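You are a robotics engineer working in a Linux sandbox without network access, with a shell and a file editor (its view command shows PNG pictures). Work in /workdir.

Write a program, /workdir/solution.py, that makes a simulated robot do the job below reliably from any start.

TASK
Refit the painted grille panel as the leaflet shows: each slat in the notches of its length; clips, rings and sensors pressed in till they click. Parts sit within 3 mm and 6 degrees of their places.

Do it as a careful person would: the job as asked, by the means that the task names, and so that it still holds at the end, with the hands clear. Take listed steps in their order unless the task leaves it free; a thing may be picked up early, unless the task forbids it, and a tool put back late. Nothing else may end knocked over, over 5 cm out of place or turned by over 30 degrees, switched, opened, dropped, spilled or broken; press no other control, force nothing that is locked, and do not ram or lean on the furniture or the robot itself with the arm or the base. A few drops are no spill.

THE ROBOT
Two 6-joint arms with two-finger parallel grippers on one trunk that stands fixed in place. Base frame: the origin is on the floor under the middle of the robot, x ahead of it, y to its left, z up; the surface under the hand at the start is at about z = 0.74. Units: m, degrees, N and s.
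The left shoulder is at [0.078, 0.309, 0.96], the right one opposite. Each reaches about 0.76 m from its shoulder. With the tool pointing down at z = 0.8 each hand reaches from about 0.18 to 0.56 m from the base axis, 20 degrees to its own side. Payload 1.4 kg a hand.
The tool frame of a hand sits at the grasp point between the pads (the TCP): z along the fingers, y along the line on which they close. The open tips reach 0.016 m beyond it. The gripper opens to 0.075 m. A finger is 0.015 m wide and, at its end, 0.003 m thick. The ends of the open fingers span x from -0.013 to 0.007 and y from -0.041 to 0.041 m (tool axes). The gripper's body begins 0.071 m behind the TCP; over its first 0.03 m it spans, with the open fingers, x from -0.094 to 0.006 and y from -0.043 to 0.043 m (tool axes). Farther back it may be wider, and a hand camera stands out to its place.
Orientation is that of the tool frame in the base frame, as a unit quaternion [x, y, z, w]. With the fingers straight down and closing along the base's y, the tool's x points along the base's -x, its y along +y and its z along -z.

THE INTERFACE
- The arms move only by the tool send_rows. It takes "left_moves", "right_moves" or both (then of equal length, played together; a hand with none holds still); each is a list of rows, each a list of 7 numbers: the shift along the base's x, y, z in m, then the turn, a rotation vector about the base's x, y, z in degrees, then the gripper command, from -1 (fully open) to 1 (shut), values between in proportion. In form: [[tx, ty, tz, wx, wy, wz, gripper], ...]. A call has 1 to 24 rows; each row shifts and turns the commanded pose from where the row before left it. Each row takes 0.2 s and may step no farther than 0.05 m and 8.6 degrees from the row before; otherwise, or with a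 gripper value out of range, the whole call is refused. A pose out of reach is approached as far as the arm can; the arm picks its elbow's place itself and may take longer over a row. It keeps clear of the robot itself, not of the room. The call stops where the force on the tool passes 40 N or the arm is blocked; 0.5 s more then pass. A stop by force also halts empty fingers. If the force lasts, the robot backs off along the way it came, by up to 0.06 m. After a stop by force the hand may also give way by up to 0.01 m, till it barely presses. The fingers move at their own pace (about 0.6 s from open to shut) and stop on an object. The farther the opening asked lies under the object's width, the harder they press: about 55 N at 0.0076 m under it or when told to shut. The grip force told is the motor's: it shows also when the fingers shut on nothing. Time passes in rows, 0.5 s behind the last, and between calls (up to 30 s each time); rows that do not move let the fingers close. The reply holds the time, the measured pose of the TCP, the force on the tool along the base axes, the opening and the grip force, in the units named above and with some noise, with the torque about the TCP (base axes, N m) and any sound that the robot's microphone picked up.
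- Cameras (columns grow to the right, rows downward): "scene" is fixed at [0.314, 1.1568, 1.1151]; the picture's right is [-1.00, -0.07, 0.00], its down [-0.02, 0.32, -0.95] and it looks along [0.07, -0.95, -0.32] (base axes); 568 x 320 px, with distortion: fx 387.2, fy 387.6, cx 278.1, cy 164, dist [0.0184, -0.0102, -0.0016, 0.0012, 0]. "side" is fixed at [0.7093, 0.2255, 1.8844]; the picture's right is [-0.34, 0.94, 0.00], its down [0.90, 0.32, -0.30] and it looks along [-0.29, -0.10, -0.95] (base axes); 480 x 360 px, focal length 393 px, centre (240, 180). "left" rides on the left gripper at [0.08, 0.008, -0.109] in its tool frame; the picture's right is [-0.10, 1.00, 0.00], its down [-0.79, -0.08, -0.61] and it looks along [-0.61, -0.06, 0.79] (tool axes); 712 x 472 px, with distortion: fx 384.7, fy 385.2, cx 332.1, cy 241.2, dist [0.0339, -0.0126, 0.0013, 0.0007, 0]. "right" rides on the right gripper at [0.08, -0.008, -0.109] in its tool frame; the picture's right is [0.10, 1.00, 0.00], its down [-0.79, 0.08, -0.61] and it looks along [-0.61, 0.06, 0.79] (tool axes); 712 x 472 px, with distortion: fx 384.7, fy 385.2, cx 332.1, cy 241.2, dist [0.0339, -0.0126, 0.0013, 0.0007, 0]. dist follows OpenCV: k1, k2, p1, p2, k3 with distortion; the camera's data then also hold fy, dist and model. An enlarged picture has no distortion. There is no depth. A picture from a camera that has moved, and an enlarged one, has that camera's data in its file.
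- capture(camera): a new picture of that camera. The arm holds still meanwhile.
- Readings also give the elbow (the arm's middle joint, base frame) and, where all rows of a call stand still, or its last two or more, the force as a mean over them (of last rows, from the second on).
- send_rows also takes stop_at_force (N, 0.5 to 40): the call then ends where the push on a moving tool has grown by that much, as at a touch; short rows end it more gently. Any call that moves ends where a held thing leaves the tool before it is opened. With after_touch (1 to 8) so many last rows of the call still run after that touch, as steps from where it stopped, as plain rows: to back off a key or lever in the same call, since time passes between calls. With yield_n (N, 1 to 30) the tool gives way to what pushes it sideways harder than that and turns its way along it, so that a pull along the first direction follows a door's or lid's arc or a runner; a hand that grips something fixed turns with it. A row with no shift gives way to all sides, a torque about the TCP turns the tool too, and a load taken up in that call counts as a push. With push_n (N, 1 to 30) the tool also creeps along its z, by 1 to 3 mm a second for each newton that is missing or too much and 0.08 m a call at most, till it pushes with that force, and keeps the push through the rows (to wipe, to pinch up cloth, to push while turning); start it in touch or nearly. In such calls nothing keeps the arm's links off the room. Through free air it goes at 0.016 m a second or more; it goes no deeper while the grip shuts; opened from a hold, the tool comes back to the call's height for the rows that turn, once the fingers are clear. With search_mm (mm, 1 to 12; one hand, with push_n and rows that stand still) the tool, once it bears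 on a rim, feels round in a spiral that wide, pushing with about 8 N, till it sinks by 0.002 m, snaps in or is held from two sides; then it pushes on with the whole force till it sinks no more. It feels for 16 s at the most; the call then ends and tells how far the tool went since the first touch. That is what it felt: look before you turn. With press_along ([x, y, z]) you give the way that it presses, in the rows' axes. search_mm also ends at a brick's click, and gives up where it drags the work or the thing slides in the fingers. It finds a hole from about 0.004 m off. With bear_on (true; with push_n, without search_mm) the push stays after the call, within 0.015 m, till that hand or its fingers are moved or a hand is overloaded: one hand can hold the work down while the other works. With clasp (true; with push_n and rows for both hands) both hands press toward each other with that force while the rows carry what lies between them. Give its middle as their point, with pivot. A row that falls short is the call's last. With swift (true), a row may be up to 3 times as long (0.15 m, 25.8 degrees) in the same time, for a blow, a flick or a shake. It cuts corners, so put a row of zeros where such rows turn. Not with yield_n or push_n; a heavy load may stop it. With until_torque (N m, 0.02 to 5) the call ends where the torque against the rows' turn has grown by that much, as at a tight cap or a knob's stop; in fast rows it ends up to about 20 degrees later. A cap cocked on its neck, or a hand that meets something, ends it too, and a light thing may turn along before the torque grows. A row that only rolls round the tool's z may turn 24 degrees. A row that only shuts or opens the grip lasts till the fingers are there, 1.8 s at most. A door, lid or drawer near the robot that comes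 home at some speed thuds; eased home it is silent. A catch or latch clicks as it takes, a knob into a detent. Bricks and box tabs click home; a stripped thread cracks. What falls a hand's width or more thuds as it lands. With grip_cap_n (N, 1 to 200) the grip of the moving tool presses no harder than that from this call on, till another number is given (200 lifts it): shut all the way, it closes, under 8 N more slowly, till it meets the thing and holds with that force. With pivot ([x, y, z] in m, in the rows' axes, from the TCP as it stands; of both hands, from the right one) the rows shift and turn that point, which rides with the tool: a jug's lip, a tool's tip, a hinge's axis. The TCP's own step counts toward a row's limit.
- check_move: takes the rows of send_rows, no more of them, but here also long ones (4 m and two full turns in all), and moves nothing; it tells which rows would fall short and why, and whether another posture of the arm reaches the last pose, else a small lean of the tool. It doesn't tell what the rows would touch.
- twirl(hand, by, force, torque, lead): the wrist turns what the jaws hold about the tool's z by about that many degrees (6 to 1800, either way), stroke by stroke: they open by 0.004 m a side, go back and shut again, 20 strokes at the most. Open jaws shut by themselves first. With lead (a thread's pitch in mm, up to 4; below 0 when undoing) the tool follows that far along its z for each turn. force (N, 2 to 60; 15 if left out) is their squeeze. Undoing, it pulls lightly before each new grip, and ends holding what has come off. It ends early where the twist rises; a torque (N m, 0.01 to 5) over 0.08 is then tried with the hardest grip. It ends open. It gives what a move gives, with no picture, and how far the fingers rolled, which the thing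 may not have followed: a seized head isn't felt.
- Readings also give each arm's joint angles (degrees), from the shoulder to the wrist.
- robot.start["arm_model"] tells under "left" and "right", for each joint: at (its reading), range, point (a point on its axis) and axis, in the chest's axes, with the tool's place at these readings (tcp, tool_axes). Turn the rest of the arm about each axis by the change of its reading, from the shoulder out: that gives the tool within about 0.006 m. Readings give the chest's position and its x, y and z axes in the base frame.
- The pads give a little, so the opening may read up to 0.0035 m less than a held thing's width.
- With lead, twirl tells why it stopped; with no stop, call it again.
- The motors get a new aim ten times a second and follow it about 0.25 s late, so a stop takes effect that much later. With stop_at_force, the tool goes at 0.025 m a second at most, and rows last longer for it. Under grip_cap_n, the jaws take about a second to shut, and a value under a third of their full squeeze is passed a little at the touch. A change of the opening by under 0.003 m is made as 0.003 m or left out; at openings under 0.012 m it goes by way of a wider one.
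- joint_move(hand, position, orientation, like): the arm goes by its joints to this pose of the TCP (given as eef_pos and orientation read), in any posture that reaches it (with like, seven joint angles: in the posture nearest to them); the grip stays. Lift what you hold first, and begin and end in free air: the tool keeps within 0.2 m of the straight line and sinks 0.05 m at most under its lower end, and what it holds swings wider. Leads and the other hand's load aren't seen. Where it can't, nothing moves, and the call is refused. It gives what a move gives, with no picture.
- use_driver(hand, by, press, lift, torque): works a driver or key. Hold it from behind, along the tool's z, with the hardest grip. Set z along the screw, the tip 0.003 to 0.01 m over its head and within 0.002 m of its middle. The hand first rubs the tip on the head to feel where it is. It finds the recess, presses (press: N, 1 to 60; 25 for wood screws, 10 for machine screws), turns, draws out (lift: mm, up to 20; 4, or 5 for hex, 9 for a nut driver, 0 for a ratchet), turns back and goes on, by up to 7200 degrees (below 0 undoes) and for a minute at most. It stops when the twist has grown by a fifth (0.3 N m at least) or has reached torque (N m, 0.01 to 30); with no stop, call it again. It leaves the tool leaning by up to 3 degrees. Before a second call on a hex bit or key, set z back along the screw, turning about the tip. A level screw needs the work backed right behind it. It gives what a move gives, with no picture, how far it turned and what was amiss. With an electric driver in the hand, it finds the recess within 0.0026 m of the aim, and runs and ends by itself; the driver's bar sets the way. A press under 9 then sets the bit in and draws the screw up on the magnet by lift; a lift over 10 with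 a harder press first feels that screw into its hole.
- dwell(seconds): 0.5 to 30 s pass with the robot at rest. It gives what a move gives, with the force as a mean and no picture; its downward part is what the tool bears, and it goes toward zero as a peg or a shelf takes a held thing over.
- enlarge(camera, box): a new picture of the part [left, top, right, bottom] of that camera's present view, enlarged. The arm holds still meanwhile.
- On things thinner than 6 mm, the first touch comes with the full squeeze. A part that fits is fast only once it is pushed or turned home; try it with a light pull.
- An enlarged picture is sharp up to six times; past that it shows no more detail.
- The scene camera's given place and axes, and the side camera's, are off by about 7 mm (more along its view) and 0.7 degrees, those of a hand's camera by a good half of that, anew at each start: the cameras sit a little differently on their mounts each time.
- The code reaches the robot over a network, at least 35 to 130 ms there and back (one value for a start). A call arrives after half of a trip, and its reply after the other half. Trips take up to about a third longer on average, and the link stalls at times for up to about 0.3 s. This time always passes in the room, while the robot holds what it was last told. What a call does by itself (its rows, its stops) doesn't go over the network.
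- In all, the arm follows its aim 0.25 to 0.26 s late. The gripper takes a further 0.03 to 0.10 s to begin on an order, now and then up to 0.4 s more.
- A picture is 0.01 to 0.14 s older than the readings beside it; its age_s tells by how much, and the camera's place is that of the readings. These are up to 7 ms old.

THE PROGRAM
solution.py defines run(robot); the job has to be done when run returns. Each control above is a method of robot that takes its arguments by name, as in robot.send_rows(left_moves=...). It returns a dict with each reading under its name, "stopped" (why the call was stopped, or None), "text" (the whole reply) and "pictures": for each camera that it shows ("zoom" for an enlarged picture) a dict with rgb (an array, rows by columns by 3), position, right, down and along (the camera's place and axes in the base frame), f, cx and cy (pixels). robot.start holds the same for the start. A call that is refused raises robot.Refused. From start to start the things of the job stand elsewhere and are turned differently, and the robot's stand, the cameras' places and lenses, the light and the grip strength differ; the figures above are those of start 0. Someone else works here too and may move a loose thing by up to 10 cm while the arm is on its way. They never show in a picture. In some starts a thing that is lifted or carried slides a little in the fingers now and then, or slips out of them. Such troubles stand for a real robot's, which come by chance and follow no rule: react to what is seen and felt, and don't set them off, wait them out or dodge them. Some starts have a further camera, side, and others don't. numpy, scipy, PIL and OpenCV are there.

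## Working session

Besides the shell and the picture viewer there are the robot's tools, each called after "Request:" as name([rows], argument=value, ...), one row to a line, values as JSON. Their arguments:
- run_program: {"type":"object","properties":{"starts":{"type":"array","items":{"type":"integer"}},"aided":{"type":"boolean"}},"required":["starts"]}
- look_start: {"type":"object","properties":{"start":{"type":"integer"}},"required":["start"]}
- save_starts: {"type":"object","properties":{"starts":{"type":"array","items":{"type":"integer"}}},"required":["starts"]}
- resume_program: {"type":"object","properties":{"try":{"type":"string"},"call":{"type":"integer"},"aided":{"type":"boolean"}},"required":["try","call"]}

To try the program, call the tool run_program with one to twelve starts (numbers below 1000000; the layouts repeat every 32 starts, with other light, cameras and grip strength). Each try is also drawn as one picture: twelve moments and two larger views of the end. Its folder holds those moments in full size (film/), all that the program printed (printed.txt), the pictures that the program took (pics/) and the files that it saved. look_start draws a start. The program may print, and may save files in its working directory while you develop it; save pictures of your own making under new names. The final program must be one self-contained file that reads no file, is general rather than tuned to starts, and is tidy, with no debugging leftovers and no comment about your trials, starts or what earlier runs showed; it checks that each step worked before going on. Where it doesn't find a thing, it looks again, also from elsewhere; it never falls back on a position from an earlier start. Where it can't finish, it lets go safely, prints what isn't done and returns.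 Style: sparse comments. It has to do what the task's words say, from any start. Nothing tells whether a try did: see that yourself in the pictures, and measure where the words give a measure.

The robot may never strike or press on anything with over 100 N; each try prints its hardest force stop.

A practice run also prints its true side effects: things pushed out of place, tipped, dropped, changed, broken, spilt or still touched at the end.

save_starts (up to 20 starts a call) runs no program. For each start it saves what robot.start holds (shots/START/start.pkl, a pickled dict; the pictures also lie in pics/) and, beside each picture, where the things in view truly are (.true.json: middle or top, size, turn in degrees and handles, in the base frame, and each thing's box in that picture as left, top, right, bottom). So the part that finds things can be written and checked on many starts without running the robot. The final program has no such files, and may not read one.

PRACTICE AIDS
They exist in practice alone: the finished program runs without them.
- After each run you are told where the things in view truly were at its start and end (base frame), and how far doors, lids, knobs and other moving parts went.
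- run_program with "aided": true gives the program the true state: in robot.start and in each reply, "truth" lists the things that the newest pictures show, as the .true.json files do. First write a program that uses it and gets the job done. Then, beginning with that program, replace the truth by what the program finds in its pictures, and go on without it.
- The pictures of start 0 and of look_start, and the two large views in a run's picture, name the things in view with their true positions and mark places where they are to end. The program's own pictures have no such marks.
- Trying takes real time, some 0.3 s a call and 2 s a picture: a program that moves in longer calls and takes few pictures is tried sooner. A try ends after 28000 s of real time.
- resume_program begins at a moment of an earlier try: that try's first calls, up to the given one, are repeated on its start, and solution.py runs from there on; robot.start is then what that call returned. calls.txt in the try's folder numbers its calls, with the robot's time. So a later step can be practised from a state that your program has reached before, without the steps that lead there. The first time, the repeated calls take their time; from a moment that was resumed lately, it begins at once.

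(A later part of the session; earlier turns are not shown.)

Request:
run_program(starts=[332,333,334,335,336,337,338,339,340,341,342,343])

```text
start 332: the program ran to its end; ended at 915 s after 559 calls; force stops 0; side effects: none; picture: runs/028_start332/film.png
truly, at the start (base frame, m): shortest slat middle [0.267, 0.184, 0.751], turned 94.0 degrees; short slat middle [0.225, 0.445, 0.751], turned -91.0 degrees; long slat middle [0.213, 0.076, 0.751], turned -94.0 degrees; longest slat middle [0.32, 0.326, 0.751], turned 93.0 degrees; side trim middle [0.281, 0.654, 0.748], turned 37.0 degrees; fog light middle [0.372, 0.544, 0.757], turned -87.0 degrees; side trim middle [0.25, -0.145, 0.748], turned -10.0 degrees; fog light middle [0.292, -0.007, 0.757], turned 88.0 degrees; fog light ring middle [0.433, 0.711, 0.747], turned 147.0 degrees; fog light ring middle [0.43, -0.049, 0.747], turned 95.0 degrees; parking sensor middle [0.27, 0.347, 0.753], turned -120.0 degrees; parking sensor middle [0.555, 0.544, 0.753], turned -122.0 degrees; push clip middle [0.573, -0.138, 0.749], turned -173.0 degrees; push clip middle [0.484, -0.234, 0.749], turned -172.0 degrees; push clip middle [0.564, 0.111, 0.749], turned -31.0 degrees; push clip middle [0.341, -0.077, 0.749], turned -79.0 degrees
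truly, at the end (base frame, m): shortest slat middle [0.391, 0.251, 0.771], turned -90.0 degrees; short slat middle [0.416, 0.252, 0.771], turned -90.0 degrees; long slat middle [0.443, 0.251, 0.771], turned -90.0 degrees; longest slat middle [0.469, 0.25, 0.771], turned -90.0 degrees; side trim middle [0.429, 0.141, 0.778], turned -105.0 degrees; fog light middle [0.452, 0.07, 0.771], turned -37.0 degrees; side trim middle [0.43, 0.36, 0.778], turned 104.0 degrees; fog light middle [0.452, 0.432, 0.771], turned 88.0 degrees; fog light ring middle [0.452, 0.07, 0.777], turned 99.0 degrees; fog light ring middle [0.452, 0.432, 0.777], turned 113.0 degrees; parking sensor middle [0.386, 0.085, 0.767], turned -119.0 degrees; parking sensor middle [0.386, 0.417, 0.767], turned -151.0 degrees; push clip middle [0.487, 0.375, 0.776], turned -156.0 degrees; push clip middle [0.487, 0.127, 0.776], turned -178.0 degrees; push clip middle [0.373, 0.347, 0.776], turned 112.0 degrees; grille panel middle [0.43, 0.251, 0.762], turned -90.0 degrees
All parts are fitted.

start 333: the program ran to its end; ended at 917 s after 538 calls; force stops 1, the hardest at 62 N; side effects: none; picture: runs/028_start333/film.png
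truly, at the start (base frame, m): shortest slat middle [0.252, 0.043, 0.751], turned -92.0 degrees; short slat middle [0.217, 0.272, 0.751], turned -95.0 degrees; long slat middle [0.189, 0.03, 0.751], turned -87.0 degrees; longest slat middle [0.538, 0.246, 0.751], turned 80.0 degrees; side trim middle [0.399, 0.564, 0.748], turned 13.0 degrees; fog light middle [0.172, 0.552, 0.757], turned 56.0 degrees; side trim middle [0.321, -0.167, 0.748], turned -70.0 degrees; fog light middle [0.567, -0.139, 0.757], turned 4.0 degrees; fog light ring middle [0.49, 0.444, 0.747], turned -42.0 degrees; fog light ring middle [0.338, -0.312, 0.747], turned -130.0 degrees; parking sensor middle [0.264, 0.412, 0.753], turned 18.0 degrees; parking sensor middle [0.244, 0.558, 0.753], turned 122.0 degrees; push clip middle [0.503, -0.048, 0.749], turned -105.0 degrees; push clip middle [0.463, -0.355, 0.749], turned 159.0 degrees; push clip middle [0.539, -0.206, 0.749], turned 126.0 degrees; push clip middle [0.428, -0.297, 0.749], turned 161.0 degrees
truly, at the end (base frame, m): shortest slat middle [0.341, 0.15, 0.771], turned -90.0 degrees; short slat middle [0.367, 0.149, 0.771], turned 90.0 degrees; long slat middle [0.393, 0.15, 0.771], turned -89.0 degrees; longest slat middle [0.418, 0.151, 0.771], turned -90.0 degrees; side trim middle [0.379, 0.26, 0.778], turned -75.0 degrees; fog light middle [0.4, 0.331, 0.771], turned 55.0 degrees; side trim middle [0.381, 0.04, 0.778], turned -104.0 degrees; fog light middle [0.403, -0.031, 0.771], turned -147.0 degrees; fog light ring middle [0.4, 0.331, 0.777], turned -41.0 degrees; fog light ring middle [0.403, -0.031, 0.777], turned -129.0 degrees; parking sensor middle [0.337, -0.017, 0.767], turned 18.0 degrees; parking sensor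 middle [0.334, 0.315, 0.767], turned 121.0 degrees; push clip middle [0.436, 0.274, 0.776], turned 179.0 degrees; push clip middle [0.438, 0.026, 0.776], turned -148.0 degrees; push clip middle [0.323, 0.053, 0.776], turned 168.0 degrees; push clip middle [0.322, 0.245, 0.776], turned -144.0 degrees
Trying again: a push clip isn't where it was.
All parts are fitted.

start 334: the program ran to its end; ended at 1091 s after 668 calls; force stops 0; side effects: none; picture: runs/028_start334/film.png
truly, at the start (base frame, m): shortest slat middle [0.302, 0.062, 0.751], turned -91.0 degrees; short slat middle [0.327, 0.31, 0.751], turned -85.0 degrees; long slat middle [0.345, 0.026, 0.751], turned 97.0 degrees; longest slat middle [0.402, 0.349, 0.751], turned -106.0 degrees; side trim middle [0.423, 0.599, 0.748], turned 167.0 degrees; fog light middle [0.707, 0.444, 0.757], turned -166.0 degrees; side trim middle [0.335, -0.232, 0.748], turned -165.0 degrees; fog light middle [0.451, -0.321, 0.757], turned -15.0 degrees; fog light ring middle [0.57, 0.626, 0.747], turned -16.0 degrees; fog light ring middle [0.482, -0.144, 0.747], turned 138.0 degrees; parking sensor middle [0.642, 0.277, 0.753], turned 163.0 degrees; parking sensor middle [0.629, 0.485, 0.753], turned 119.0 degrees; push clip middle [0.588, -0.184, 0.749], turned 7.0 degrees; push clip middle [0.739, -0.181, 0.749], turned -161.0 degrees; push clip middle [0.419, 0.027, 0.749], turned 160.0 degrees; push clip middle [0.554, -0.351, 0.749], turned 93.0 degrees
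truly, at the end (base frame, m): shortest slat middle [0.491, 0.151, 0.771], turned -89.0 degrees; short slat middle [0.517, 0.151, 0.771], turned 91.0 degrees; long slat middle [0.543, 0.151, 0.771], turned 91.0 degrees; longest slat middle [0.569, 0.152, 0.771], turned 91.0 degrees; side trim middle [0.53, 0.261, 0.778], turned 105.0 degrees; fog light middle [0.55, 0.332, 0.771], turned -175.0 degrees; side trim middle [0.531, 0.041, 0.778], turned -103.0 degrees; fog light middle [0.554, -0.03, 0.771], turned 15.0 degrees; fog light ring middle [0.55, 0.332, 0.777], turned -33.0 degrees; fog light ring middle [0.554, -0.03, 0.777], turned 151.0 degrees; parking sensor middle [0.488, -0.016, 0.767], turned 163.0 degrees; parking sensor middle [0.484, 0.316, 0.767], turned 100.0 degrees; push clip middle [0.474, 0.054, 0.776], turned 161.0 degrees; push clip middle [0.472, 0.246, 0.776], turned -161.0 degrees; push clip middle [0.588, 0.027, 0.776], turned 140.0 degrees; push clip middle [0.586, 0.275, 0.776], turned 167.0 degrees
Trying again: a push clip was put back.
All parts are fitted.

start 335: the program ran to its end; ended at 952 s after 573 calls; force stops 0; side effects: none; picture: runs/028_start335/film.png
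truly, at the start (base frame, m): shortest slat middle [0.346, 0.071, 0.751], turned -83.0 degrees; short slat middle [0.24, 0.304, 0.751], turned -91.0 degrees; long slat middle [0.281, 0.043, 0.751], turned 94.0 degrees; longest slat middle [0.308, 0.347, 0.751], turned -92.0 degrees; side trim middle [0.427, 0.518, 0.748], turned -102.0 degrees; fog light middle [0.707, 0.477, 0.757], turned 160.0 degrees; side trim middle [0.333, -0.278, 0.748], turned -100.0 degrees; fog light middle [0.512, -0.084, 0.757], turned -49.0 degrees; fog light ring middle [0.34, 0.612, 0.747], turned 79.0 degrees; fog light ring middle [0.608, 0.211, 0.747], turned -94.0 degrees; parking sensor middle [0.624, 0.474, 0.753], turned -175.0 degrees; parking sensor middle [0.606, 0.633, 0.753], turned 89.0 degrees; push clip middle [0.322, -0.141, 0.749], turned -56.0 degrees; push clip middle [0.628, -0.127, 0.749], turned -168.0 degrees; push clip middle [0.627, -0.047, 0.749], turned -173.0 degrees; push clip middle [0.441, -0.122, 0.749], turned -32.0 degrees
truly, at the end (base frame, m): shortest slat middle [0.442, 0.201, 0.771], turned -90.0 degrees; short slat middle [0.467, 0.201, 0.771], turned 90.0 degrees; long slat middle [0.494, 0.201, 0.771], turned 90.0 degrees; longest slat middle [0.52, 0.2, 0.771], turned 90.0 degrees; side trim middle [0.481, 0.311, 0.778], turned -76.0 degrees; fog light middle [0.503, 0.382, 0.771], turned 141.0 degrees; side trim middle [0.48, 0.091, 0.778], turned -104.0 degrees; fog light middle [0.503, 0.019, 0.771], turned -18.0 degrees; fog light ring middle [0.503, 0.382, 0.777], turned 65.0 degrees; fog light ring middle [0.502, 0.02, 0.777], turned -82.0 degrees; parking sensor middle [0.437, 0.035, 0.767], turned 171.0 degrees; parking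 sensor middle [0.437, 0.367, 0.767], turned 59.0 degrees; push clip middle [0.538, 0.076, 0.776], turned 177.0 degrees; push clip middle [0.424, 0.296, 0.776], turned 170.0 degrees; push clip middle [0.538, 0.325, 0.776], turned 173.0 degrees; push clip middle [0.424, 0.105, 0.776], turned 179.0 degrees
All parts are fitted.

start 336: the program ran to its end; ended at 1010 s after 596 calls; force stops 0; side effects: none; picture: runs/028_start336/film.png
truly, at the start (base frame, m): shortest slat middle [0.299, -0.101, 0.751], turned -91.0 degrees; short slat middle [0.211, 0.216, 0.751], turned -87.0 degrees; long slat middle [0.247, -0.024, 0.751], turned -87.0 degrees; longest slat middle [0.281, 0.255, 0.751], turned -85.0 degrees; side trim middle [0.245, 0.49, 0.748], turned 22.0 degrees; fog light middle [0.426, 0.422, 0.757], turned -98.0 degrees; side trim middle [0.366, -0.394, 0.748], turned 90.0 degrees; fog light middle [0.557, -0.005, 0.757], turned -165.0 degrees; fog light ring middle [0.612, 0.491, 0.747], turned -135.0 degrees; fog light ring middle [0.503, -0.398, 0.747], turned 46.0 degrees; parking sensor middle [0.447, 0.572, 0.753], turned -119.0 degrees; parking sensor middle [0.385, 0.516, 0.753], turned -173.0 degrees; push clip middle [0.66, -0.126, 0.749], turned 159.0 degrees; push clip middle [0.546, -0.167, 0.749], turned -167.0 degrees; push clip middle [0.217, -0.205, 0.749], turned 148.0 degrees; push clip middle [0.215, -0.263, 0.749], turned -115.0 degrees
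truly, at the end (base frame, m): shortest slat middle [0.391, 0.101, 0.771], turned -89.0 degrees; short slat middle [0.417, 0.1, 0.771], turned -89.0 degrees; long slat middle [0.443, 0.102, 0.771], turned -89.0 degrees; longest slat middle [0.469, 0.102, 0.771], turned -89.0 degrees; side trim middle [0.428, 0.211, 0.778], turned -75.0 degrees; fog light middle [0.449, 0.282, 0.771], turned -97.0 degrees; side trim middle [0.431, -0.008, 0.778], turned 77.0 degrees; fog light middle [0.455, -0.08, 0.771], turned 165.0 degrees; fog light ring middle [0.45, 0.282, 0.777], turned -154.0 degrees; fog light ring middle [0.454, -0.08, 0.777], turned 48.0 degrees; parking sensor middle [0.388, -0.066, 0.767], turned -108.0 degrees; parking sensor middle [0.384, 0.266, 0.767], turned -172.0 degrees; push clip middle [0.485, 0.226, 0.776], turned 175.0 degrees; push clip middle [0.372, 0.196, 0.776], turned -169.0 degrees; push clip middle [0.374, 0.004, 0.776], turned -178.0 degrees; clip block middle [0.415, -0.29, 0.748], turned -90.0 degrees
All parts are fitted.

start 337: the program ran to its end; ended at 1413 s after 832 calls; force stops 0; side effects: none; picture: runs/028_start337/film.png
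truly, at the start (base frame, m): shortest slat middle [0.382, 0.083, 0.751], turned -83.0 degrees; short slat middle [0.356, 0.43, 0.751], turned -102.0 degrees; long slat middle [0.333, 0.102, 0.751], turned -90.0 degrees; longest slat middle [0.294, 0.265, 0.751], turned -94.0 degrees; side trim middle [0.484, 0.66, 0.748], turned -7.0 degrees; fog light middle [0.66, 0.669, 0.757], turned -131.0 degrees; side trim middle [0.44, -0.066, 0.748], turned -105.0 degrees; fog light middle [0.601, -0.219, 0.757], turned 116.0 degrees; fog light ring middle [0.681, 0.464, 0.747], turned 131.0 degrees; fog light ring middle [0.578, -0.062, 0.747], turned -11.0 degrees; parking sensor middle [0.77, 0.495, 0.753], turned 4.0 degrees; parking sensor middle [0.354, 0.588, 0.753], turned 109.0 degrees; push clip middle [0.68, -0.126, 0.749], turned 97.0 degrees; push clip middle [0.339, -0.119, 0.749], turned 107.0 degrees; push clip middle [0.363, -0.2, 0.749], turned -79.0 degrees; push clip middle [0.491, -0.22, 0.749], turned -144.0 degrees
truly, at the end (base frame, m): shortest slat middle [0.491, 0.248, 0.771], turned 90.0 degrees; short slat middle [0.517, 0.248, 0.771], turned -89.0 degrees; long slat middle [0.543, 0.249, 0.771], turned -90.0 degrees; longest slat middle [0.569, 0.249, 0.771], turned -90.0 degrees; side trim middle [0.532, 0.139, 0.778], turned -104.0 degrees; fog light middle [0.55, 0.43, 0.771], turned -166.0 degrees; side trim middle [0.529, 0.359, 0.778], turned -75.0 degrees; fog light middle [0.554, 0.068, 0.771], turned 156.0 degrees; fog light ring middle [0.55, 0.43, 0.777], turned 139.0 degrees; fog light ring middle [0.553, 0.068, 0.777], turned 10.0 degrees; parking sensor middle [0.487, 0.083, 0.767], turned 64.0 degrees; parking sensor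 middle [0.484, 0.415, 0.767], turned 110.0 degrees; push clip middle [0.588, 0.125, 0.776], turned -146.0 degrees; push clip middle [0.474, 0.153, 0.776], turned 179.0 degrees; push clip middle [0.472, 0.344, 0.776], turned 106.0 degrees; push clip middle [0.586, 0.374, 0.776], turned -166.0 degrees
Trying again: a short slat slipped out of the fingers.
Trying again: a short slat isn't where it was.
Trying again: a push clip was put back.
Trying again: a fog light can't be put in place with this hold.
Trying again: a fog light was put back.
Trying again: a fog light can't be put in place with this hold.
Trying again: a fog light was put back.
Trying again: a fog light can't be reached as planned.
Trying again: a parking sensor lies askew in the fingers.
Trying again: a parking sensor was put back.
All parts are fitted.

start 338: the program ran to its end; ended at 952 s after 567 calls; force stops 0; side effects: none; picture: runs/028_start338/film.png
truly, at the start (base frame, m): shortest slat middle [0.21, 0.071, 0.751], turned -79.0 degrees; short slat middle [0.244, 0.334, 0.751], turned 101.0 degrees; long slat middle [0.259, 0.027, 0.751], turned -90.0 degrees; longest slat middle [0.309, 0.295, 0.751], turned 81.0 degrees; side trim middle [0.514, 0.501, 0.748], turned -76.0 degrees; fog light middle [0.226, 0.572, 0.757], turned 79.0 degrees; side trim middle [0.293, -0.179, 0.748], turned -6.0 degrees; fog light middle [0.632, -0.129, 0.757], turned -160.0 degrees; fog light ring middle [0.319, 0.506, 0.747], turned -49.0 degrees; fog light ring middle [0.511, -0.321, 0.747], turned 145.0 degrees; parking sensor middle [0.542, 0.572, 0.753], turned 8.0 degrees; parking sensor middle [0.562, 0.296, 0.753], turned 122.0 degrees; push clip middle [0.647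, -0.245, 0.749], turned -91.0 degrees; push clip middle [0.51, -0.109, 0.749], turned -99.0 degrees; push clip middle [0.319, -0.017, 0.749], turned 133.0 degrees; push clip middle [0.509, -0.162, 0.749], turned 135.0 degrees
truly, at the end (base frame, m): shortest slat middle [0.392, 0.149, 0.771], turned -90.0 degrees; short slat middle [0.418, 0.151, 0.771], turned -90.0 degrees; long slat middle [0.443, 0.151, 0.771], turned -90.0 degrees; longest slat middle [0.47, 0.151, 0.771], turned -90.0 degrees; side trim middle [0.43, 0.261, 0.778], turned -76.0 degrees; fog light middle [0.451, 0.332, 0.771], turned 80.0 degrees; side trim middle [0.432, 0.04, 0.778], turned 76.0 degrees; fog light middle [0.454, -0.031, 0.771], turned -175.0 degrees; fog light ring middle [0.451, 0.331, 0.777], turned -49.0 degrees; fog light ring middle [0.453, -0.031, 0.777], turned -121.0 degrees; parking sensor middle [0.387, -0.016, 0.767], turned 118.0 degrees; parking sensor middle [0.385, 0.316, 0.767], turned 62.0 degrees; push clip middle [0.373, 0.246, 0.776], turned -105.0 degrees; push clip middle [0.488, 0.026, 0.776], turned 82.0 degrees; push clip middle [0.374, 0.054, 0.776], turned 158.0 degrees; push clip middle [0.487, 0.275, 0.776], turned 175.0 degrees
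Trying again: a push clip was put back.
All parts are fitted.

start 339: the program ran to its end; ended at 945 s after 578 calls; force stops 0; side effects: none; picture: runs/028_start339/film.png
truly, at the start (base frame, m): shortest slat middle [0.339, 0.044, 0.751], turned -84.0 degrees; short slat middle [0.292, 0.348, 0.751], turned -62.0 degrees; long slat middle [0.254, 0.117, 0.751], turned -97.0 degrees; longest slat middle [0.611, 0.357, 0.751], turned 97.0 degrees; side trim middle [0.437, 0.704, 0.748], turned -2.0 degrees; fog light middle [0.487, 0.553, 0.757], turned -112.0 degrees; side trim middle [0.444, -0.027, 0.748], turned -99.0 degrees; fog light middle [0.618, 0.115, 0.757], turned 100.0 degrees; fog light ring middle [0.662, 0.611, 0.747], turned 11.0 degrees; fog light ring middle [0.649, 0.007, 0.747], turned 139.0 degrees; parking sensor middle [0.274, 0.612, 0.753], turned 114.0 degrees; parking sensor middle [0.402, 0.532, 0.753], turned 98.0 degrees; push clip middle [0.498, -0.223, 0.749], turned -140.0 degrees; push clip middle [0.56, -0.105, 0.749], turned 1.0 degrees; push clip middle [0.25, -0.043, 0.749], turned 76.0 degrees; push clip middle [0.41, -0.134, 0.756], turned -155.0 degrees
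truly, at the end (base frame, m): shortest slat middle [0.441, 0.249, 0.771], turned 91.0 degrees; short slat middle [0.466, 0.249, 0.771], turned -90.0 degrees; long slat middle [0.493, 0.25, 0.771], turned -89.0 degrees; longest slat middle [0.519, 0.25, 0.771], turned -90.0 degrees; side trim middle [0.481, 0.14, 0.778], turned -103.0 degrees; fog light middle [0.501, 0.431, 0.771], turned 159.0 degrees; side trim middle [0.479, 0.36, 0.778], turned -75.0 degrees; fog light middle [0.504, 0.069, 0.771], turned 123.0 degrees; fog light ring middle [0.503, 0.069, 0.777], turned -20.0 degrees; fog light ring middle [0.5, 0.431, 0.777], turned 145.0 degrees; parking sensor middle [0.437, 0.084, 0.767], turned 112.0 degrees; parking sensor middle [0.434, 0.416, 0.767], turned 99.0 degrees; push clip middle [0.538, 0.126, 0.776], turned 145.0 degrees; push clip middle [0.422, 0.345, 0.776], turned 108.0 degrees; push clip middle [0.424, 0.154, 0.776], turned 170.0 degrees; push clip middle [0.536, 0.375, 0.776], turned -75.0 degrees
All parts are fitted.

start 340: the program ran to its end; ended at 1125 s after 676 calls; force stops 0; side effects: none; picture: runs/028_start340/film.png
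truly, at the start (base frame, m): shortest slat middle [0.329, -0.067, 0.751], turned -86.0 degrees; short slat middle [0.271, 0.115, 0.751], turned -86.0 degrees; long slat middle [0.506, -0.23, 0.751], turned 175.0 degrees; longest slat middle [0.36, 0.231, 0.751], turned 95.0 degrees; side trim middle [0.417, 0.424, 0.748], turned -54.0 degrees; fog light middle [0.738, 0.464, 0.757], turned -74.0 degrees; side trim middle [0.442, -0.429, 0.748], turned -54.0 degrees; fog light middle [0.31, -0.369, 0.757], turned 87.0 degrees; fog light ring middle [0.468, 0.538, 0.747], turned -177.0 degrees; fog light ring middle [0.292, -0.247, 0.747], turned 72.0 degrees; parking sensor middle [0.601, 0.496, 0.753], turned 44.0 degrees; parking sensor middle [0.571, 0.384, 0.753], turned 132.0 degrees; push clip middle [0.64, -0.15, 0.749], turned 49.0 degrees; push clip middle [0.584, -0.055, 0.749], turned 76.0 degrees; push clip middle [0.69, -0.283, 0.749], turned 100.0 degrees; push clip middle [0.691, -0.086, 0.749], turned 123.0 degrees
truly, at the end (base frame, m): shortest slat middle [0.441, 0.101, 0.771], turned -90.0 degrees; short slat middle [0.468, 0.101, 0.771], turned -90.0 degrees; long slat middle [0.493, 0.1, 0.771], turned -90.0 degrees; longest slat middle [0.519, 0.101, 0.771], turned 90.0 degrees; side trim middle [0.481, 0.211, 0.778], turned -76.0 degrees; fog light middle [0.502, 0.281, 0.771], turned -82.0 degrees; side trim middle [0.481, -0.009, 0.778], turned -104.0 degrees; fog light middle [0.502, -0.081, 0.771], turned -173.0 degrees; fog light ring middle [0.502, 0.281, 0.777], turned -177.0 degrees; fog light ring middle [0.503, -0.081, 0.777], turned 168.0 degrees; parking sensor middle [0.437, -0.066, 0.767], turned 22.0 degrees; parking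 sensor middle [0.436, 0.266, 0.767], turned 11.0 degrees; push clip middle [0.424, 0.004, 0.776], turned 145.0 degrees; push clip middle [0.538, -0.024, 0.776], turned 68.0 degrees; push clip middle [0.423, 0.196, 0.776], turned -154.0 degrees; push clip middle [0.537, 0.225, 0.776], turned -145.0 degrees
Trying again: a side trim isn't where it was.
Trying again: a push clip was put back.
Trying again: a push clip was put back.
Trying again: a push clip was put back.
All parts are fitted.

start 341: the program ran to its end; ended at 1104 s after 653 calls; force stops 0; side effects: none; picture: runs/028_start341/film.png
truly, at the start (base frame, m): shortest slat middle [0.267, 0.144, 0.751], turned -90.0 degrees; short slat middle [0.3, 0.417, 0.751], turned 92.0 degrees; long slat middle [0.366, 0.186, 0.751], turned 89.0 degrees; longest slat middle [0.335, 0.34, 0.751], turned -90.0 degrees; side trim middle [0.372, 0.596, 0.748], turned -111.0 degrees; fog light middle [0.506, 0.721, 0.757], turned 50.0 degrees; side trim middle [0.252, -0.177, 0.748], turned -7.0 degrees; fog light middle [0.573, -0.254, 0.757], turned 16.0 degrees; fog light ring middle [0.57, 0.573, 0.747], turned 59.0 degrees; fog light ring middle [0.669, -0.012, 0.747], turned -177.0 degrees; parking sensor middle [0.656, 0.609, 0.753], turned -138.0 degrees; parking sensor middle [0.595, 0.414, 0.753], turned 84.0 degrees; push clip middle [0.39, -0.227, 0.749], turned 10.0 degrees; push clip middle [0.601, -0.095, 0.749], turned -130.0 degrees; push clip middle [0.35, -0.059, 0.749], turned -135.0 degrees; push clip middle [0.284, -0.053, 0.749], turned -112.0 degrees
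truly, at the end (base frame, m): shortest slat middle [0.441, 0.201, 0.771], turned -89.0 degrees; short slat middle [0.467, 0.202, 0.771], turned -90.0 degrees; long slat middle [0.493, 0.202, 0.771], turned 90.0 degrees; longest slat middle [0.519, 0.202, 0.771], turned 90.0 degrees; side trim middle [0.48, 0.311, 0.778], turned -75.0 degrees; fog light middle [0.5, 0.382, 0.771], turned 26.0 degrees; side trim middle [0.48, 0.091, 0.778], turned 76.0 degrees; fog light middle [0.503, 0.021, 0.771], turned 55.0 degrees; fog light ring middle [0.5, 0.382, 0.777], turned 48.0 degrees; fog light ring middle [0.503, 0.02, 0.777], turned 162.0 degrees; parking sensor middle [0.434, 0.367, 0.767], turned -146.0 degrees; parking sensor middle [0.437, 0.035, 0.767], turned 13.0 degrees; push clip middle [0.536, 0.326, 0.776], turned -159.0 degrees; push clip middle [0.537, 0.077, 0.776], turned -178.0 degrees; push clip middle [0.423, 0.105, 0.776], turned -149.0 degrees; push clip middle [0.422, 0.296, 0.776], turned 178.0 degrees
Trying again: a push clip was put back.
Trying again: a fog light slipped out of the fingers.
Trying again: a parking sensor can't be put in place with this hold.
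Trying again: a parking sensor was put back.
All parts are fitted.

start 342: the program ran to its end; ended at 1143 s after 649 calls; force stops 0; side effects: none; picture: runs/028_start342/film.png
truly, at the start (base frame, m): shortest slat middle [0.285, -0.04, 0.751], turned -90.0 degrees; short slat middle [0.229, 0.221, 0.751], turned -111.0 degrees; long slat middle [0.227, -0.06, 0.751], turned -102.0 degrees; longest slat middle [0.311, 0.236, 0.751], turned -91.0 degrees; side trim middle [0.299, 0.416, 0.748], turned -85.0 degrees; fog light middle [0.655, 0.375, 0.757], turned -80.0 degrees; side trim middle [0.296, -0.211, 0.748], turned -90.0 degrees; fog light middle [0.326, -0.361, 0.757], turned -53.0 degrees; fog light ring middle [0.551, 0.504, 0.747], turned -115.0 degrees; fog light ring middle [0.433, -0.207, 0.747], turned -107.0 degrees; parking sensor middle [0.26, 0.368, 0.753], turned -90.0 degrees; parking sensor middle [0.245, 0.466, 0.753], turned -94.0 degrees; push clip middle [0.239, -0.259, 0.749], turned 22.0 degrees; push clip middle [0.319, -0.007, 0.749], turned -115.0 degrees; push clip middle [0.526, -0.125, 0.751], turned -19.0 degrees; push clip middle [0.663, -0.263, 0.749], turned 156.0 degrees
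truly, at the end (base frame, m): shortest slat middle [0.391, 0.1, 0.771], turned -89.0 degrees; short slat middle [0.418, 0.099, 0.771], turned -89.0 degrees; long slat middle [0.443, 0.101, 0.771], turned -89.0 degrees; longest slat middle [0.469, 0.1, 0.771], turned -89.0 degrees; side trim middle [0.429, 0.211, 0.778], turned -75.0 degrees; fog light middle [0.449, 0.281, 0.771], turned -86.0 degrees; side trim middle [0.431, -0.01, 0.778], turned -104.0 degrees; fog light middle [0.454, -0.081, 0.771], turned -52.0 degrees; fog light ring middle [0.45, 0.281, 0.777], turned 112.0 degrees; fog light ring middle [0.454, -0.081, 0.777], turned -106.0 degrees; parking sensor middle [0.384, 0.266, 0.767], turned -92.0 degrees; parking sensor middle [0.388, -0.066, 0.767], turned -67.0 degrees; push clip middle [0.374, 0.004, 0.776], turned 161.0 degrees; push clip middle [0.372, 0.195, 0.776], turned -170.0 degrees; push clip middle [0.488, -0.023, 0.776], turned -80.0 degrees; push clip middle [0.485, 0.225, 0.776], turned 167.0 degrees
Trying again: a push clip was put back.
Trying again: a fog light isn't where it was.
All parts are fitted.

start 343: the program ran to its end; ended at 1020 s after 623 calls; force stops 0; side effects: none; picture: runs/028_start343/film.png
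truly, at the start (base frame, m): shortest slat middle [0.272, 0.075, 0.751], turned -84.0 degrees; short slat middle [0.421, 0.449, 0.751], turned -170.0 degrees; long slat middle [0.222, 0.044, 0.751], turned -94.0 degrees; longest slat middle [0.279, 0.346, 0.751], turned 91.0 degrees; side trim middle [0.33, 0.63, 0.748], turned -1.0 degrees; fog light middle [0.268, 0.567, 0.757], turned -148.0 degrees; side trim middle [0.267, -0.174, 0.748], turned -104.0 degrees; fog light middle [0.595, -0.224, 0.757], turned -88.0 degrees; fog light ring middle [0.434, 0.583, 0.747], turned -27.0 degrees; fog light ring middle [0.408, -0.154, 0.747], turned 66.0 degrees; parking sensor middle [0.579, 0.368, 0.753], turned -144.0 degrees; parking sensor middle [0.484, 0.507, 0.753], turned 158.0 degrees; push clip middle [0.501, -0.128, 0.749], turned 1.0 degrees; push clip middle [0.287, -0.319, 0.749], turned 23.0 degrees; push clip middle [0.536, -0.269, 0.749], turned 175.0 degrees; push clip middle [0.294, -0.261, 0.749], turned 23.0 degrees
truly, at the end (base frame, m): shortest slat middle [0.391, 0.151, 0.771], turned -90.0 degrees; short slat middle [0.417, 0.152, 0.771], turned 91.0 degrees; long slat middle [0.443, 0.152, 0.771], turned -89.0 degrees; longest slat middle [0.469, 0.152, 0.771], turned -89.0 degrees; side trim middle [0.429, 0.261, 0.778], turned -75.0 degrees; fog light middle [0.45, 0.332, 0.771], turned -146.0 degrees; side trim middle [0.432, 0.041, 0.778], turned -103.0 degrees; fog light middle [0.454, -0.03, 0.771], turned -86.0 degrees; fog light ring middle [0.45, 0.332, 0.777], turned -28.0 degrees; fog light ring middle [0.454, -0.03, 0.777], turned -9.0 degrees; parking sensor middle [0.388, -0.016, 0.767], turned 105.0 degrees; parking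 sensor middle [0.384, 0.316, 0.767], turned 68.0 degrees; push clip middle [0.374, 0.055, 0.776], turned 154.0 degrees; push clip middle [0.489, 0.027, 0.776], turned 173.0 degrees; push clip middle [0.372, 0.246, 0.776], turned -83.0 degrees; push clip middle [0.485, 0.276, 0.776], turned 144.0 degrees
Trying again: a parking sensor can't be put in place with this hold.
Trying again: a parking sensor was put back.
All parts are fitted.
```

```bash
cd /workdir && cat proj.py | head -50; ls runs/028_start332 runs/028_start332/film; ls runs/028_start332/pics | tail -5; grep -n -i "stop" runs/028_start333/calls.txt | head -20; cat runs/028_start333/printed.txt
```

```text
"""proj.py run x y z [n] [cam] [from to]: crops of the nearest hand-camera pictures round a base point."""
import sys,glob,json,numpy as np,cv2
run=sys.argv[1]; p=np.array(list(map(float,sys.argv[2:5]))); n=int(sys.argv[5]) if len(sys.argv)>5 else 8
lo,hi=(int(sys.argv[6]),int(sys.argv[7])) if len(sys.argv)>7 else (0,99999)
rows=[]
for f in sorted(glob.glob(f'runs/{run}/pics/*.json')):
    if 'true' in f: continue
    d=json.load(open(f)); name=f.split('/')[-1][:-5]
    if not lo<=int(name.split('_')[0])<=hi: continue
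    if 'position' not in d: continue
    r=p-d['position']; z=r@d['along']
    if z<0.03: continue
    u=d['cx']+d['f']*(r@d['right'])/z; v=d['cy']+d['f']*(r@d['down'])/z
    if 30<u<680 and 20<v<400: rows.append((z,name,u,v,f))
rows=sorted(rows)[:n]
tiles=[]
for z,name,u,v,f in sorted(rows,key=lambda r:int(r[1].split('_')[0])):
    im=cv2.imread(f[:-5]+'.png'); h=int(min(200,0.06*385/z))
    im=cv2.copyMakeBorder(im,h,h,h,h,cv2.BORDER_CONSTANT)
    t=cv2.resize(im[int(v):int(v)+2*h,int(u):int(u)+2*h],(320,320),interpolation=cv2.INTER_CUBIC)
    cv2.putText(t,f'{name} {z:.2f}',(4,16),0,0.55,(0,255,255),1); tiles.append(t)
while len(tiles)%4: tiles.append(np.zeros((320,320,3),np.uint8))
cv2.imwrite('tmp/a.png',np.vstack([np.hstack(tiles[i:i+4]) for i in range(0,len(tiles),4)]))
runs/028_start332:
calls.txt
film
film.png
pics
printed.txt
solution.py

runs/028_start332/film:
00_0s.png
01_40s.png
02_67s.png
03_118s.png
04_157s.png
05_224s.png
06_283s.png
07_399s.png
08_492s.png
09_675s.png
10_789s.png
11_915s.png
591_left.png
593_left.json
593_left.png
604_left.json
604_left.png
Trying again: a push clip isn't where it was.
All parts are fitted.
```

View /workdir/runs/028_start332/film.png

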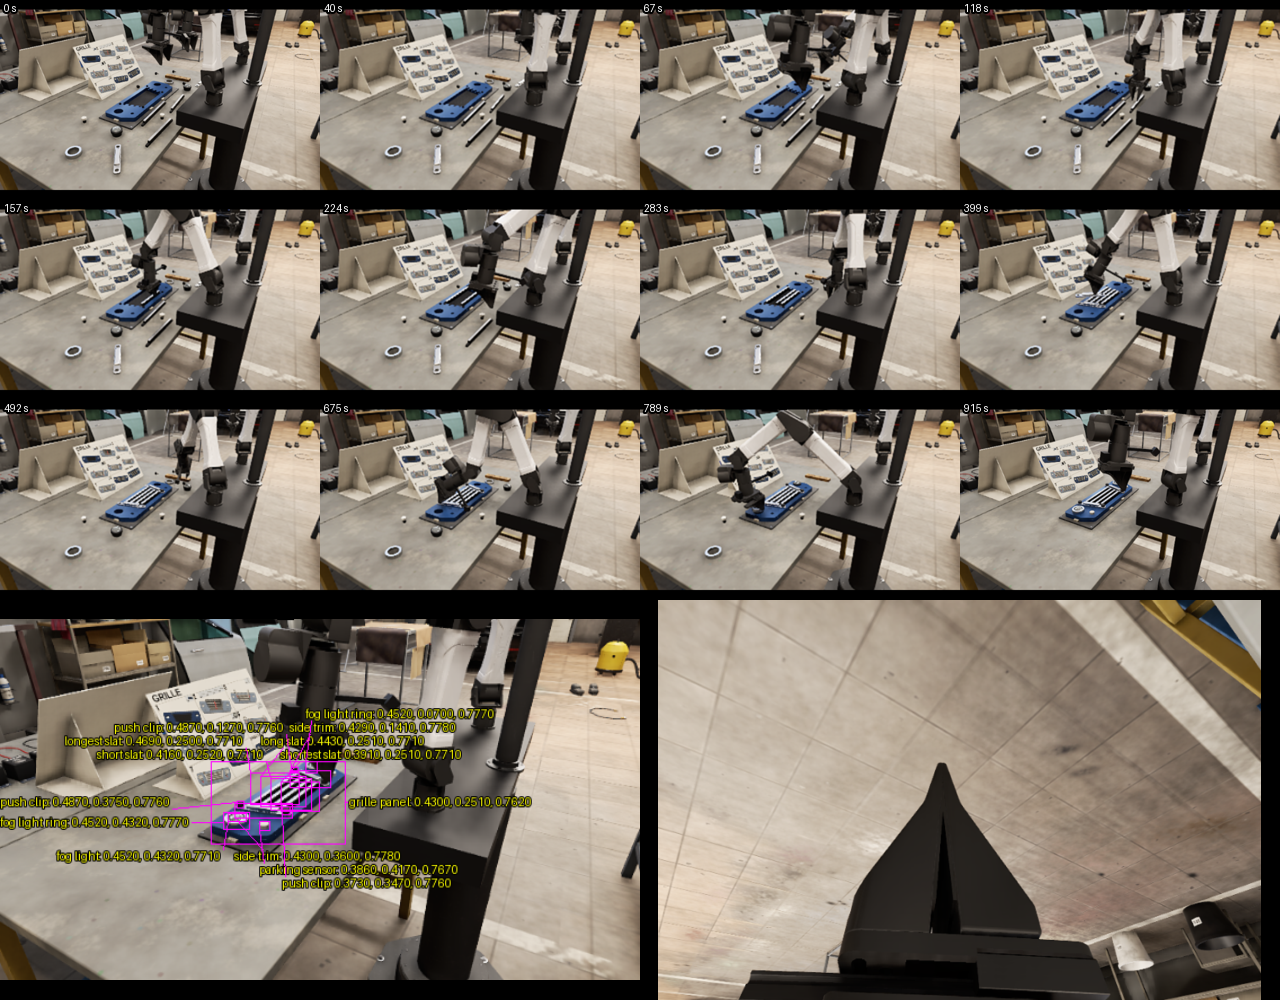

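```bash
cd /workdir && python3 proj.py 028_start332 0.373 0.155 0.78 8 470 9999 && cp tmp/a.png tmp/a332.png; ls runs/028_start336/pics | tail -2; python3 proj.py 028_start336 0.488 -0.023 0.78 8 500 9999 && cp tmp/a.png tmp/a336.png; head -5 runs/028_start333/calls.txt | cut -c1-250; grep -n -i "force" runs/028_start333/calls.txt | grep -v stop_at | head -5 | cut -c1-300
```

```text
642_left.json
642_left.png
1 1.3 s send_rows
2 2.6 s send_rows
3 5.4 s send_rows
4 9.9 s send_rows
5 10.1 s capture
```

View /workdir/tmp/a332.png

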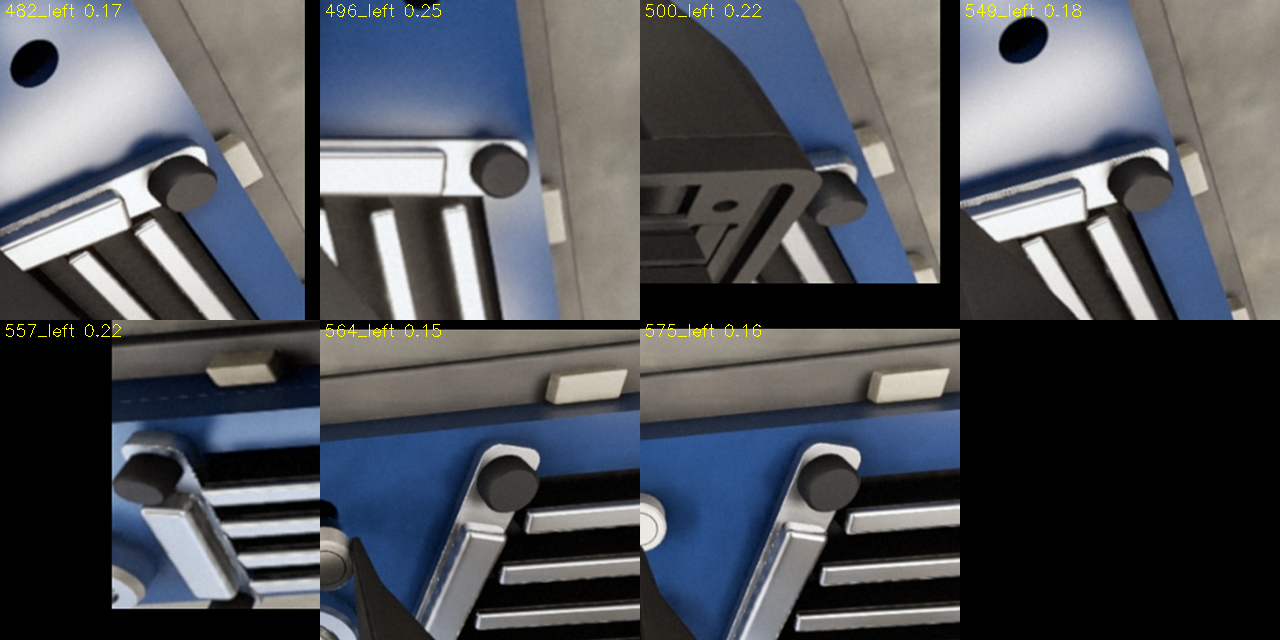

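View /workdir/tmp/a336.png

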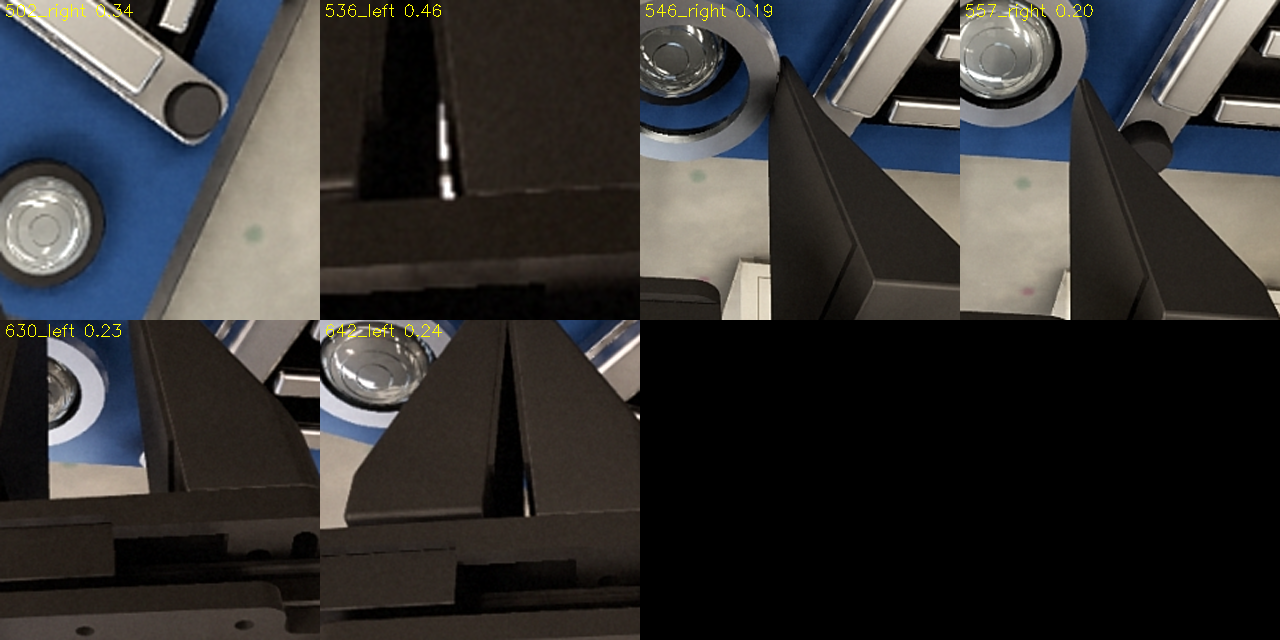

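```bash
cd /workdir && awk '{print $4,$5,$6,$7,$8,$9}' runs/028_start333/calls.txt | sort | uniq -c | sort -rn | head -20; ls runs/028_start333/film; awk 'NF>4' runs/028_start333/calls.txt | head
```

```text
    427 send_rows     
    111 capture     
00_0s.png
01_39s.png
02_63s.png
03_110s.png
04_161s.png
05_207s.png
06_296s.png
07_374s.png
08_516s.png
09_713s.png
10_793s.png
11_917s.png
```

View /workdir/runs/028_start333/film.png

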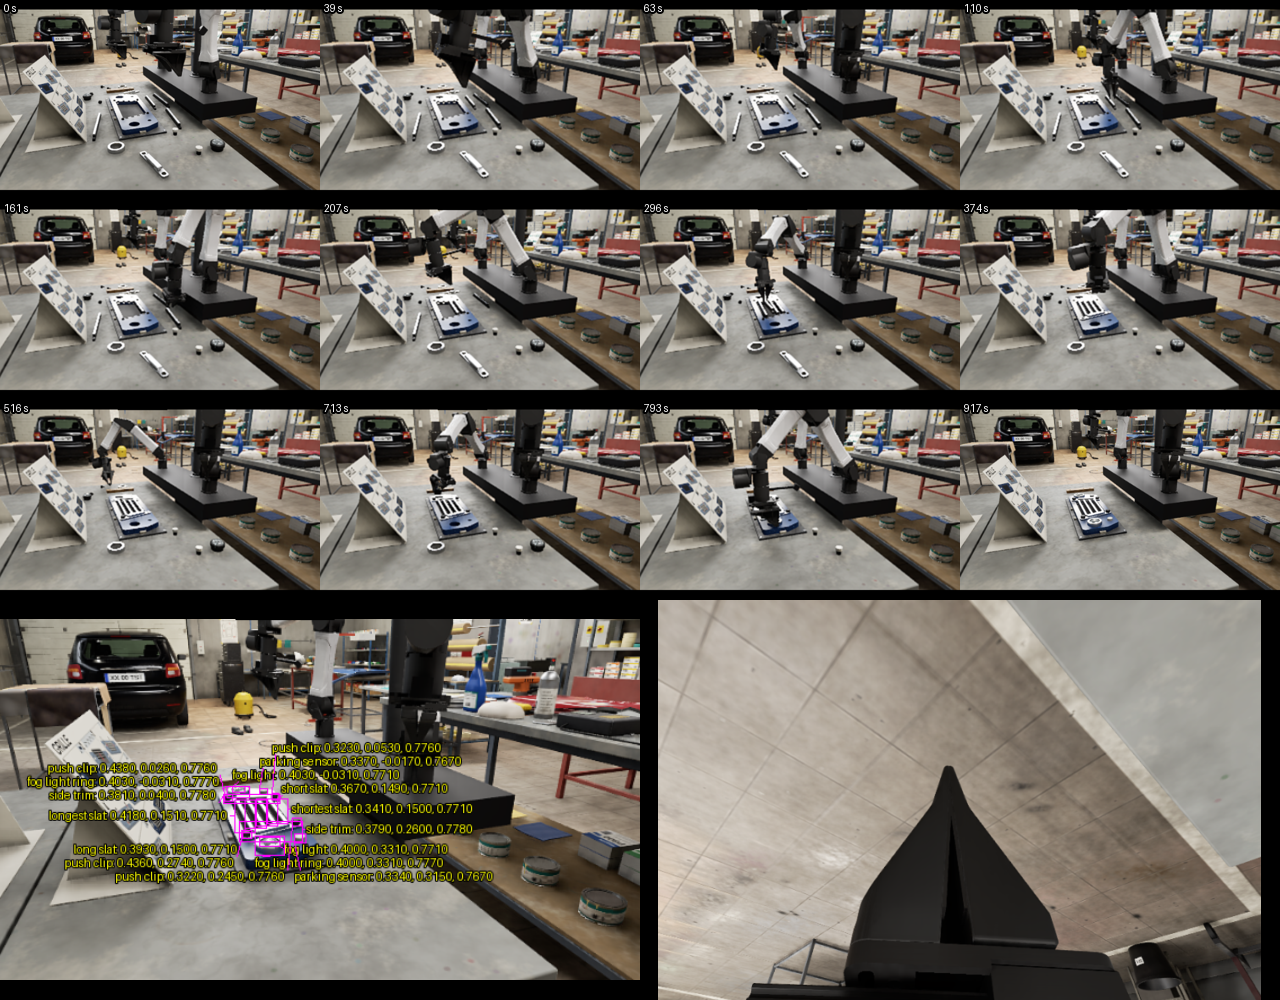

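```bash
cd /workdir && cp solution.py final_028.py && cat harness.py | head -120; cat exp/job.py; cat lg.sh
```

```text
# ---------------------------------------------------------------- dev harness
import pickle as _pickle, time as _time, traceback as _tb, os as _os
_LOG = None
_REC = None


def note(*a):
    if _LOG is not None:
        with np.printoptions(suppress=True, linewidth=200):
            __import__("builtins").print("[%d %.0fs]" % (_REC.n, _REC.t), *a, file=_LOG, flush=True)


def keep(name, thing):
    if _LOG is not None:
        _pickle.dump(thing, open(name + ".pkl", "wb"))


class Recorder:
    def __init__(self, robot, n=0, first=None):
        self.robot, self.start, self.Refused, self.n, self.t = robot, first or robot.start, robot.Refused, n, 0
        self.file = open("calls.pkl", "wb")
        self.truth = {}
        self.last = robot.start
        _pickle.dump(("start", {}, self.start), self.file)

    def __getattr__(self, name):
        def call(**k):
            r = getattr(self.robot, name)(**k)
            self.n += 1
            self.t = r.get("time", self.t)
            self.last = r
            s = dict(r)
            s["pictures"] = {c: {a: b for a, b in p.items() if a != "rgb"} for c, p in r.get("pictures", {}).items()}
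            _pickle.dump((name, k, s), self.file)
            self.file.flush()
            return r
        return call


def begin(robot, n=0, first=None):
    global _LOG, _REC
    _LOG = open("log.txt", "w")
    _REC = Recorder(robot, n, first)
    return _REC


UNITS = np.array([MM] * 3 + [DEG] * 3)


def attitude(T):
    return round(np.degrees(np.arcsin(np.clip(-T[2, 0], -1, 1)))), round(np.degrees(np.arcsin(T[2, 1]))), round(heading(-T[:3, 0]) / DEG)


def pack(view):
    return dict(rgb=view.rgb, f=view.f[0], fy=view.f[1], cx=view.centre[0] + .5, cy=view.centre[1] + .5, dist=view.dist, T=view.T, rider=view.riders[0][1],
                width=2 * np.abs(view.riders[0][0].corners[0][:, 1]).min(), grey=view.grey, located=view.located)


def unpack(p):
    view = View(p, p["T"], [(hand_shape(p.get("width", 0.0)), p["rider"])], p.get("grey", 150.0))
    view.located = p.get("located", False)
    return view


def state_of(b):
    return dict(cal={k: getattr(b.calibration, k) for k in ("mounts", "views", "values", "spread")},
                parts=[(p.kind.name, p.T, p.score, p.seat, p.astray) for p in b.parts], parked=b.parked, leaflet=b.leaflet, greys=b.greys,
                blocks=[shape.corners[0] / MM for shape, _ in b.blocks], n=_REC.n, extra={k: getattr(b, k) for k in ("table",) if hasattr(b, k)},
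                arms=[dict(opening=a.opening, error=a.error, hold=a.hold, origin=a.origin, read=a.read, width=a.width, load=None if a.load is None else b.parts.index(a.load)) for a in b.arms])


def save_state(b):
    keep("state%d" % _REC.n, state_of(b))


def restore(b, state):
    for k, v in state["cal"].items():
        setattr(b.calibration, k, v)
    kinds = {k.name: k for k in KINDS}
    for name, T, score, seat, *more in state["parts"]:
        b.parts.append(Part(kinds[name], T, score, *more))
        b.parts[-1].seat = seat
    for corners in state["blocks"]:
        s = Shape()
        s.solid(corners)
        b.blocks.append((s.done(), np.eye(4)))
    b.parked, b.leaflet, b.greys, b.surveyed = state["parked"], state["leaflet"], state["greys"], True
    b.__dict__.update(state["extra"])
    if state["n"] < 130 and not any(p.seat is not None for p in b.parts):
        b.table = ConvexHull(np.vstack([p.corners[:, :2] for p in b.parts if p.score > 0.7] + [PANEL.hull[:, :2]])).equations
    for a, d in zip(b.arms, state["arms"]):
        a.opening, a.error, a.hold, a.load = d["opening"], d["error"], d["hold"], None if d["load"] is None else b.parts[d["load"]]
        if "read" in d:
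            a.origin, a.read, a.width = d["origin"], d["read"], d["width"]
            a.q = a.chain.angles(a.read)[0]
    return b


def first_of(folder):
    return _pickle.load(open(folder + "/calls.pkl", "rb"))[2]


def offline(folder, state):
    from types import SimpleNamespace
    if not isinstance(state, dict):
        state = _pickle.load(open(f"{folder}/state{state}.pkl", "rb"))
    b = Job(SimpleNamespace(start=first_of(folder), Refused=KeyError))
    return restore(b, state)


def load_state(cls, robot, folder, n):
    state = _pickle.load(open(f"{folder}/state{n}.pkl", "rb"))
    first = first_of(folder)
    robot = begin(robot, state["n"], first)
    b = cls(robot)
    restore(b, state)
    b.arms[0].take(robot.dwell(seconds=0.5))
    b.arms[1].take(robot.last)
START = int(_os.getcwd().split("start")[-1]) if "start" in _os.getcwd() else 0


class Dropper(Job):
    """Dev only: lets parts fall on their way, to practise finding them again."""
    rng = np.random.default_rng(START)
    drops = {}

    def present(self, arm, place, posed, dip=0):
        part = arm.load
        family = part.kind.width
        far = norm(part.T[:3, 3] - place[:3, 3]) > 0.06
        if far and self.drops.get(family, 0) < 1 and self.rng.random() < 1.2 / self.lacking([f for f in FAMILIES if part.kind in f][0]) and any(place is s for s in part.kind.seats):
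            self.drops[family] = self.drops.get(family, 0) + 1
            cost, poses = puttings(arm, part.kind, raised(place, 2.5 * MM), inv(arm.hold)[None], self.relief(part), span(dip, 3))
            steps = arm.steps(route(arm, posed(poses[0] @ arm.hold) @ inv(arm.hold), self.outline_of(arm), self.relief(part)))
            k = int(self.rng.uniform(0.25, 1.0) * len(steps))
            rows = [[*map(float, s[:3]), *map(float, s[3:] / DEG), 1.0 if i < k - 1 else 1 - 2 * min(part.kind.width + 0.008, OPEN) / OPEN] for i, s in enumerate(steps[:k + 1])]
            for batch in batches(rows, 24):
                arm.take(self.robot.send_rows(**{arm.side + "_moves": batch}))
            part.T, arm.load, arm.error = arm.tool @ arm.hold, None, np.zeros(6)
            arm.grip(part.kind.width + 0.008)
            note("DROPPED", part.kind.name, k, len(steps), (part.middle / MM).round())
            raise Gone(part, "was dropped on purpose")
        return super().present(arm, place, posed, dip)


def run(robot):
    import resource
    robot = begin(robot)
    job = (Dropper if START >= 3200 else Job)(robot)
    try:
        job.survey()
        save_state(job)
        for family in FAMILIES:
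            try:
                job.fit_family(family)
            except Trouble as trouble:
                note("FAILED", trouble)
                print("FAILED", trouble)
                job.leave()
    except Exception:
        note(_tb.format_exc())
        print("EXC")
    job.leave()
    note("cpu", _time.process_time(), "rss", resource.getrusage(resource.RUSAGE_SELF).ru_maxrss // 1024)
#!/bin/bash
# lg.sh run from to [pattern to drop]
awk -v a=$2 -v b=$3 '{ if (match($0,/^\[[0-9]+/)) n=substr($0,2,RLENGTH-1)+0; if (n>=a && n<=b) print }' runs/$1/log.txt | grep -v -E "${4:-travel|locate|paint}" | sed -E 's/np.float64//g; s/array//g; s/ +/ /g; s/\[ /[/g; s/ \]/]/g; s/\. /.0 /g' | cut -c1-${W:-200}
```

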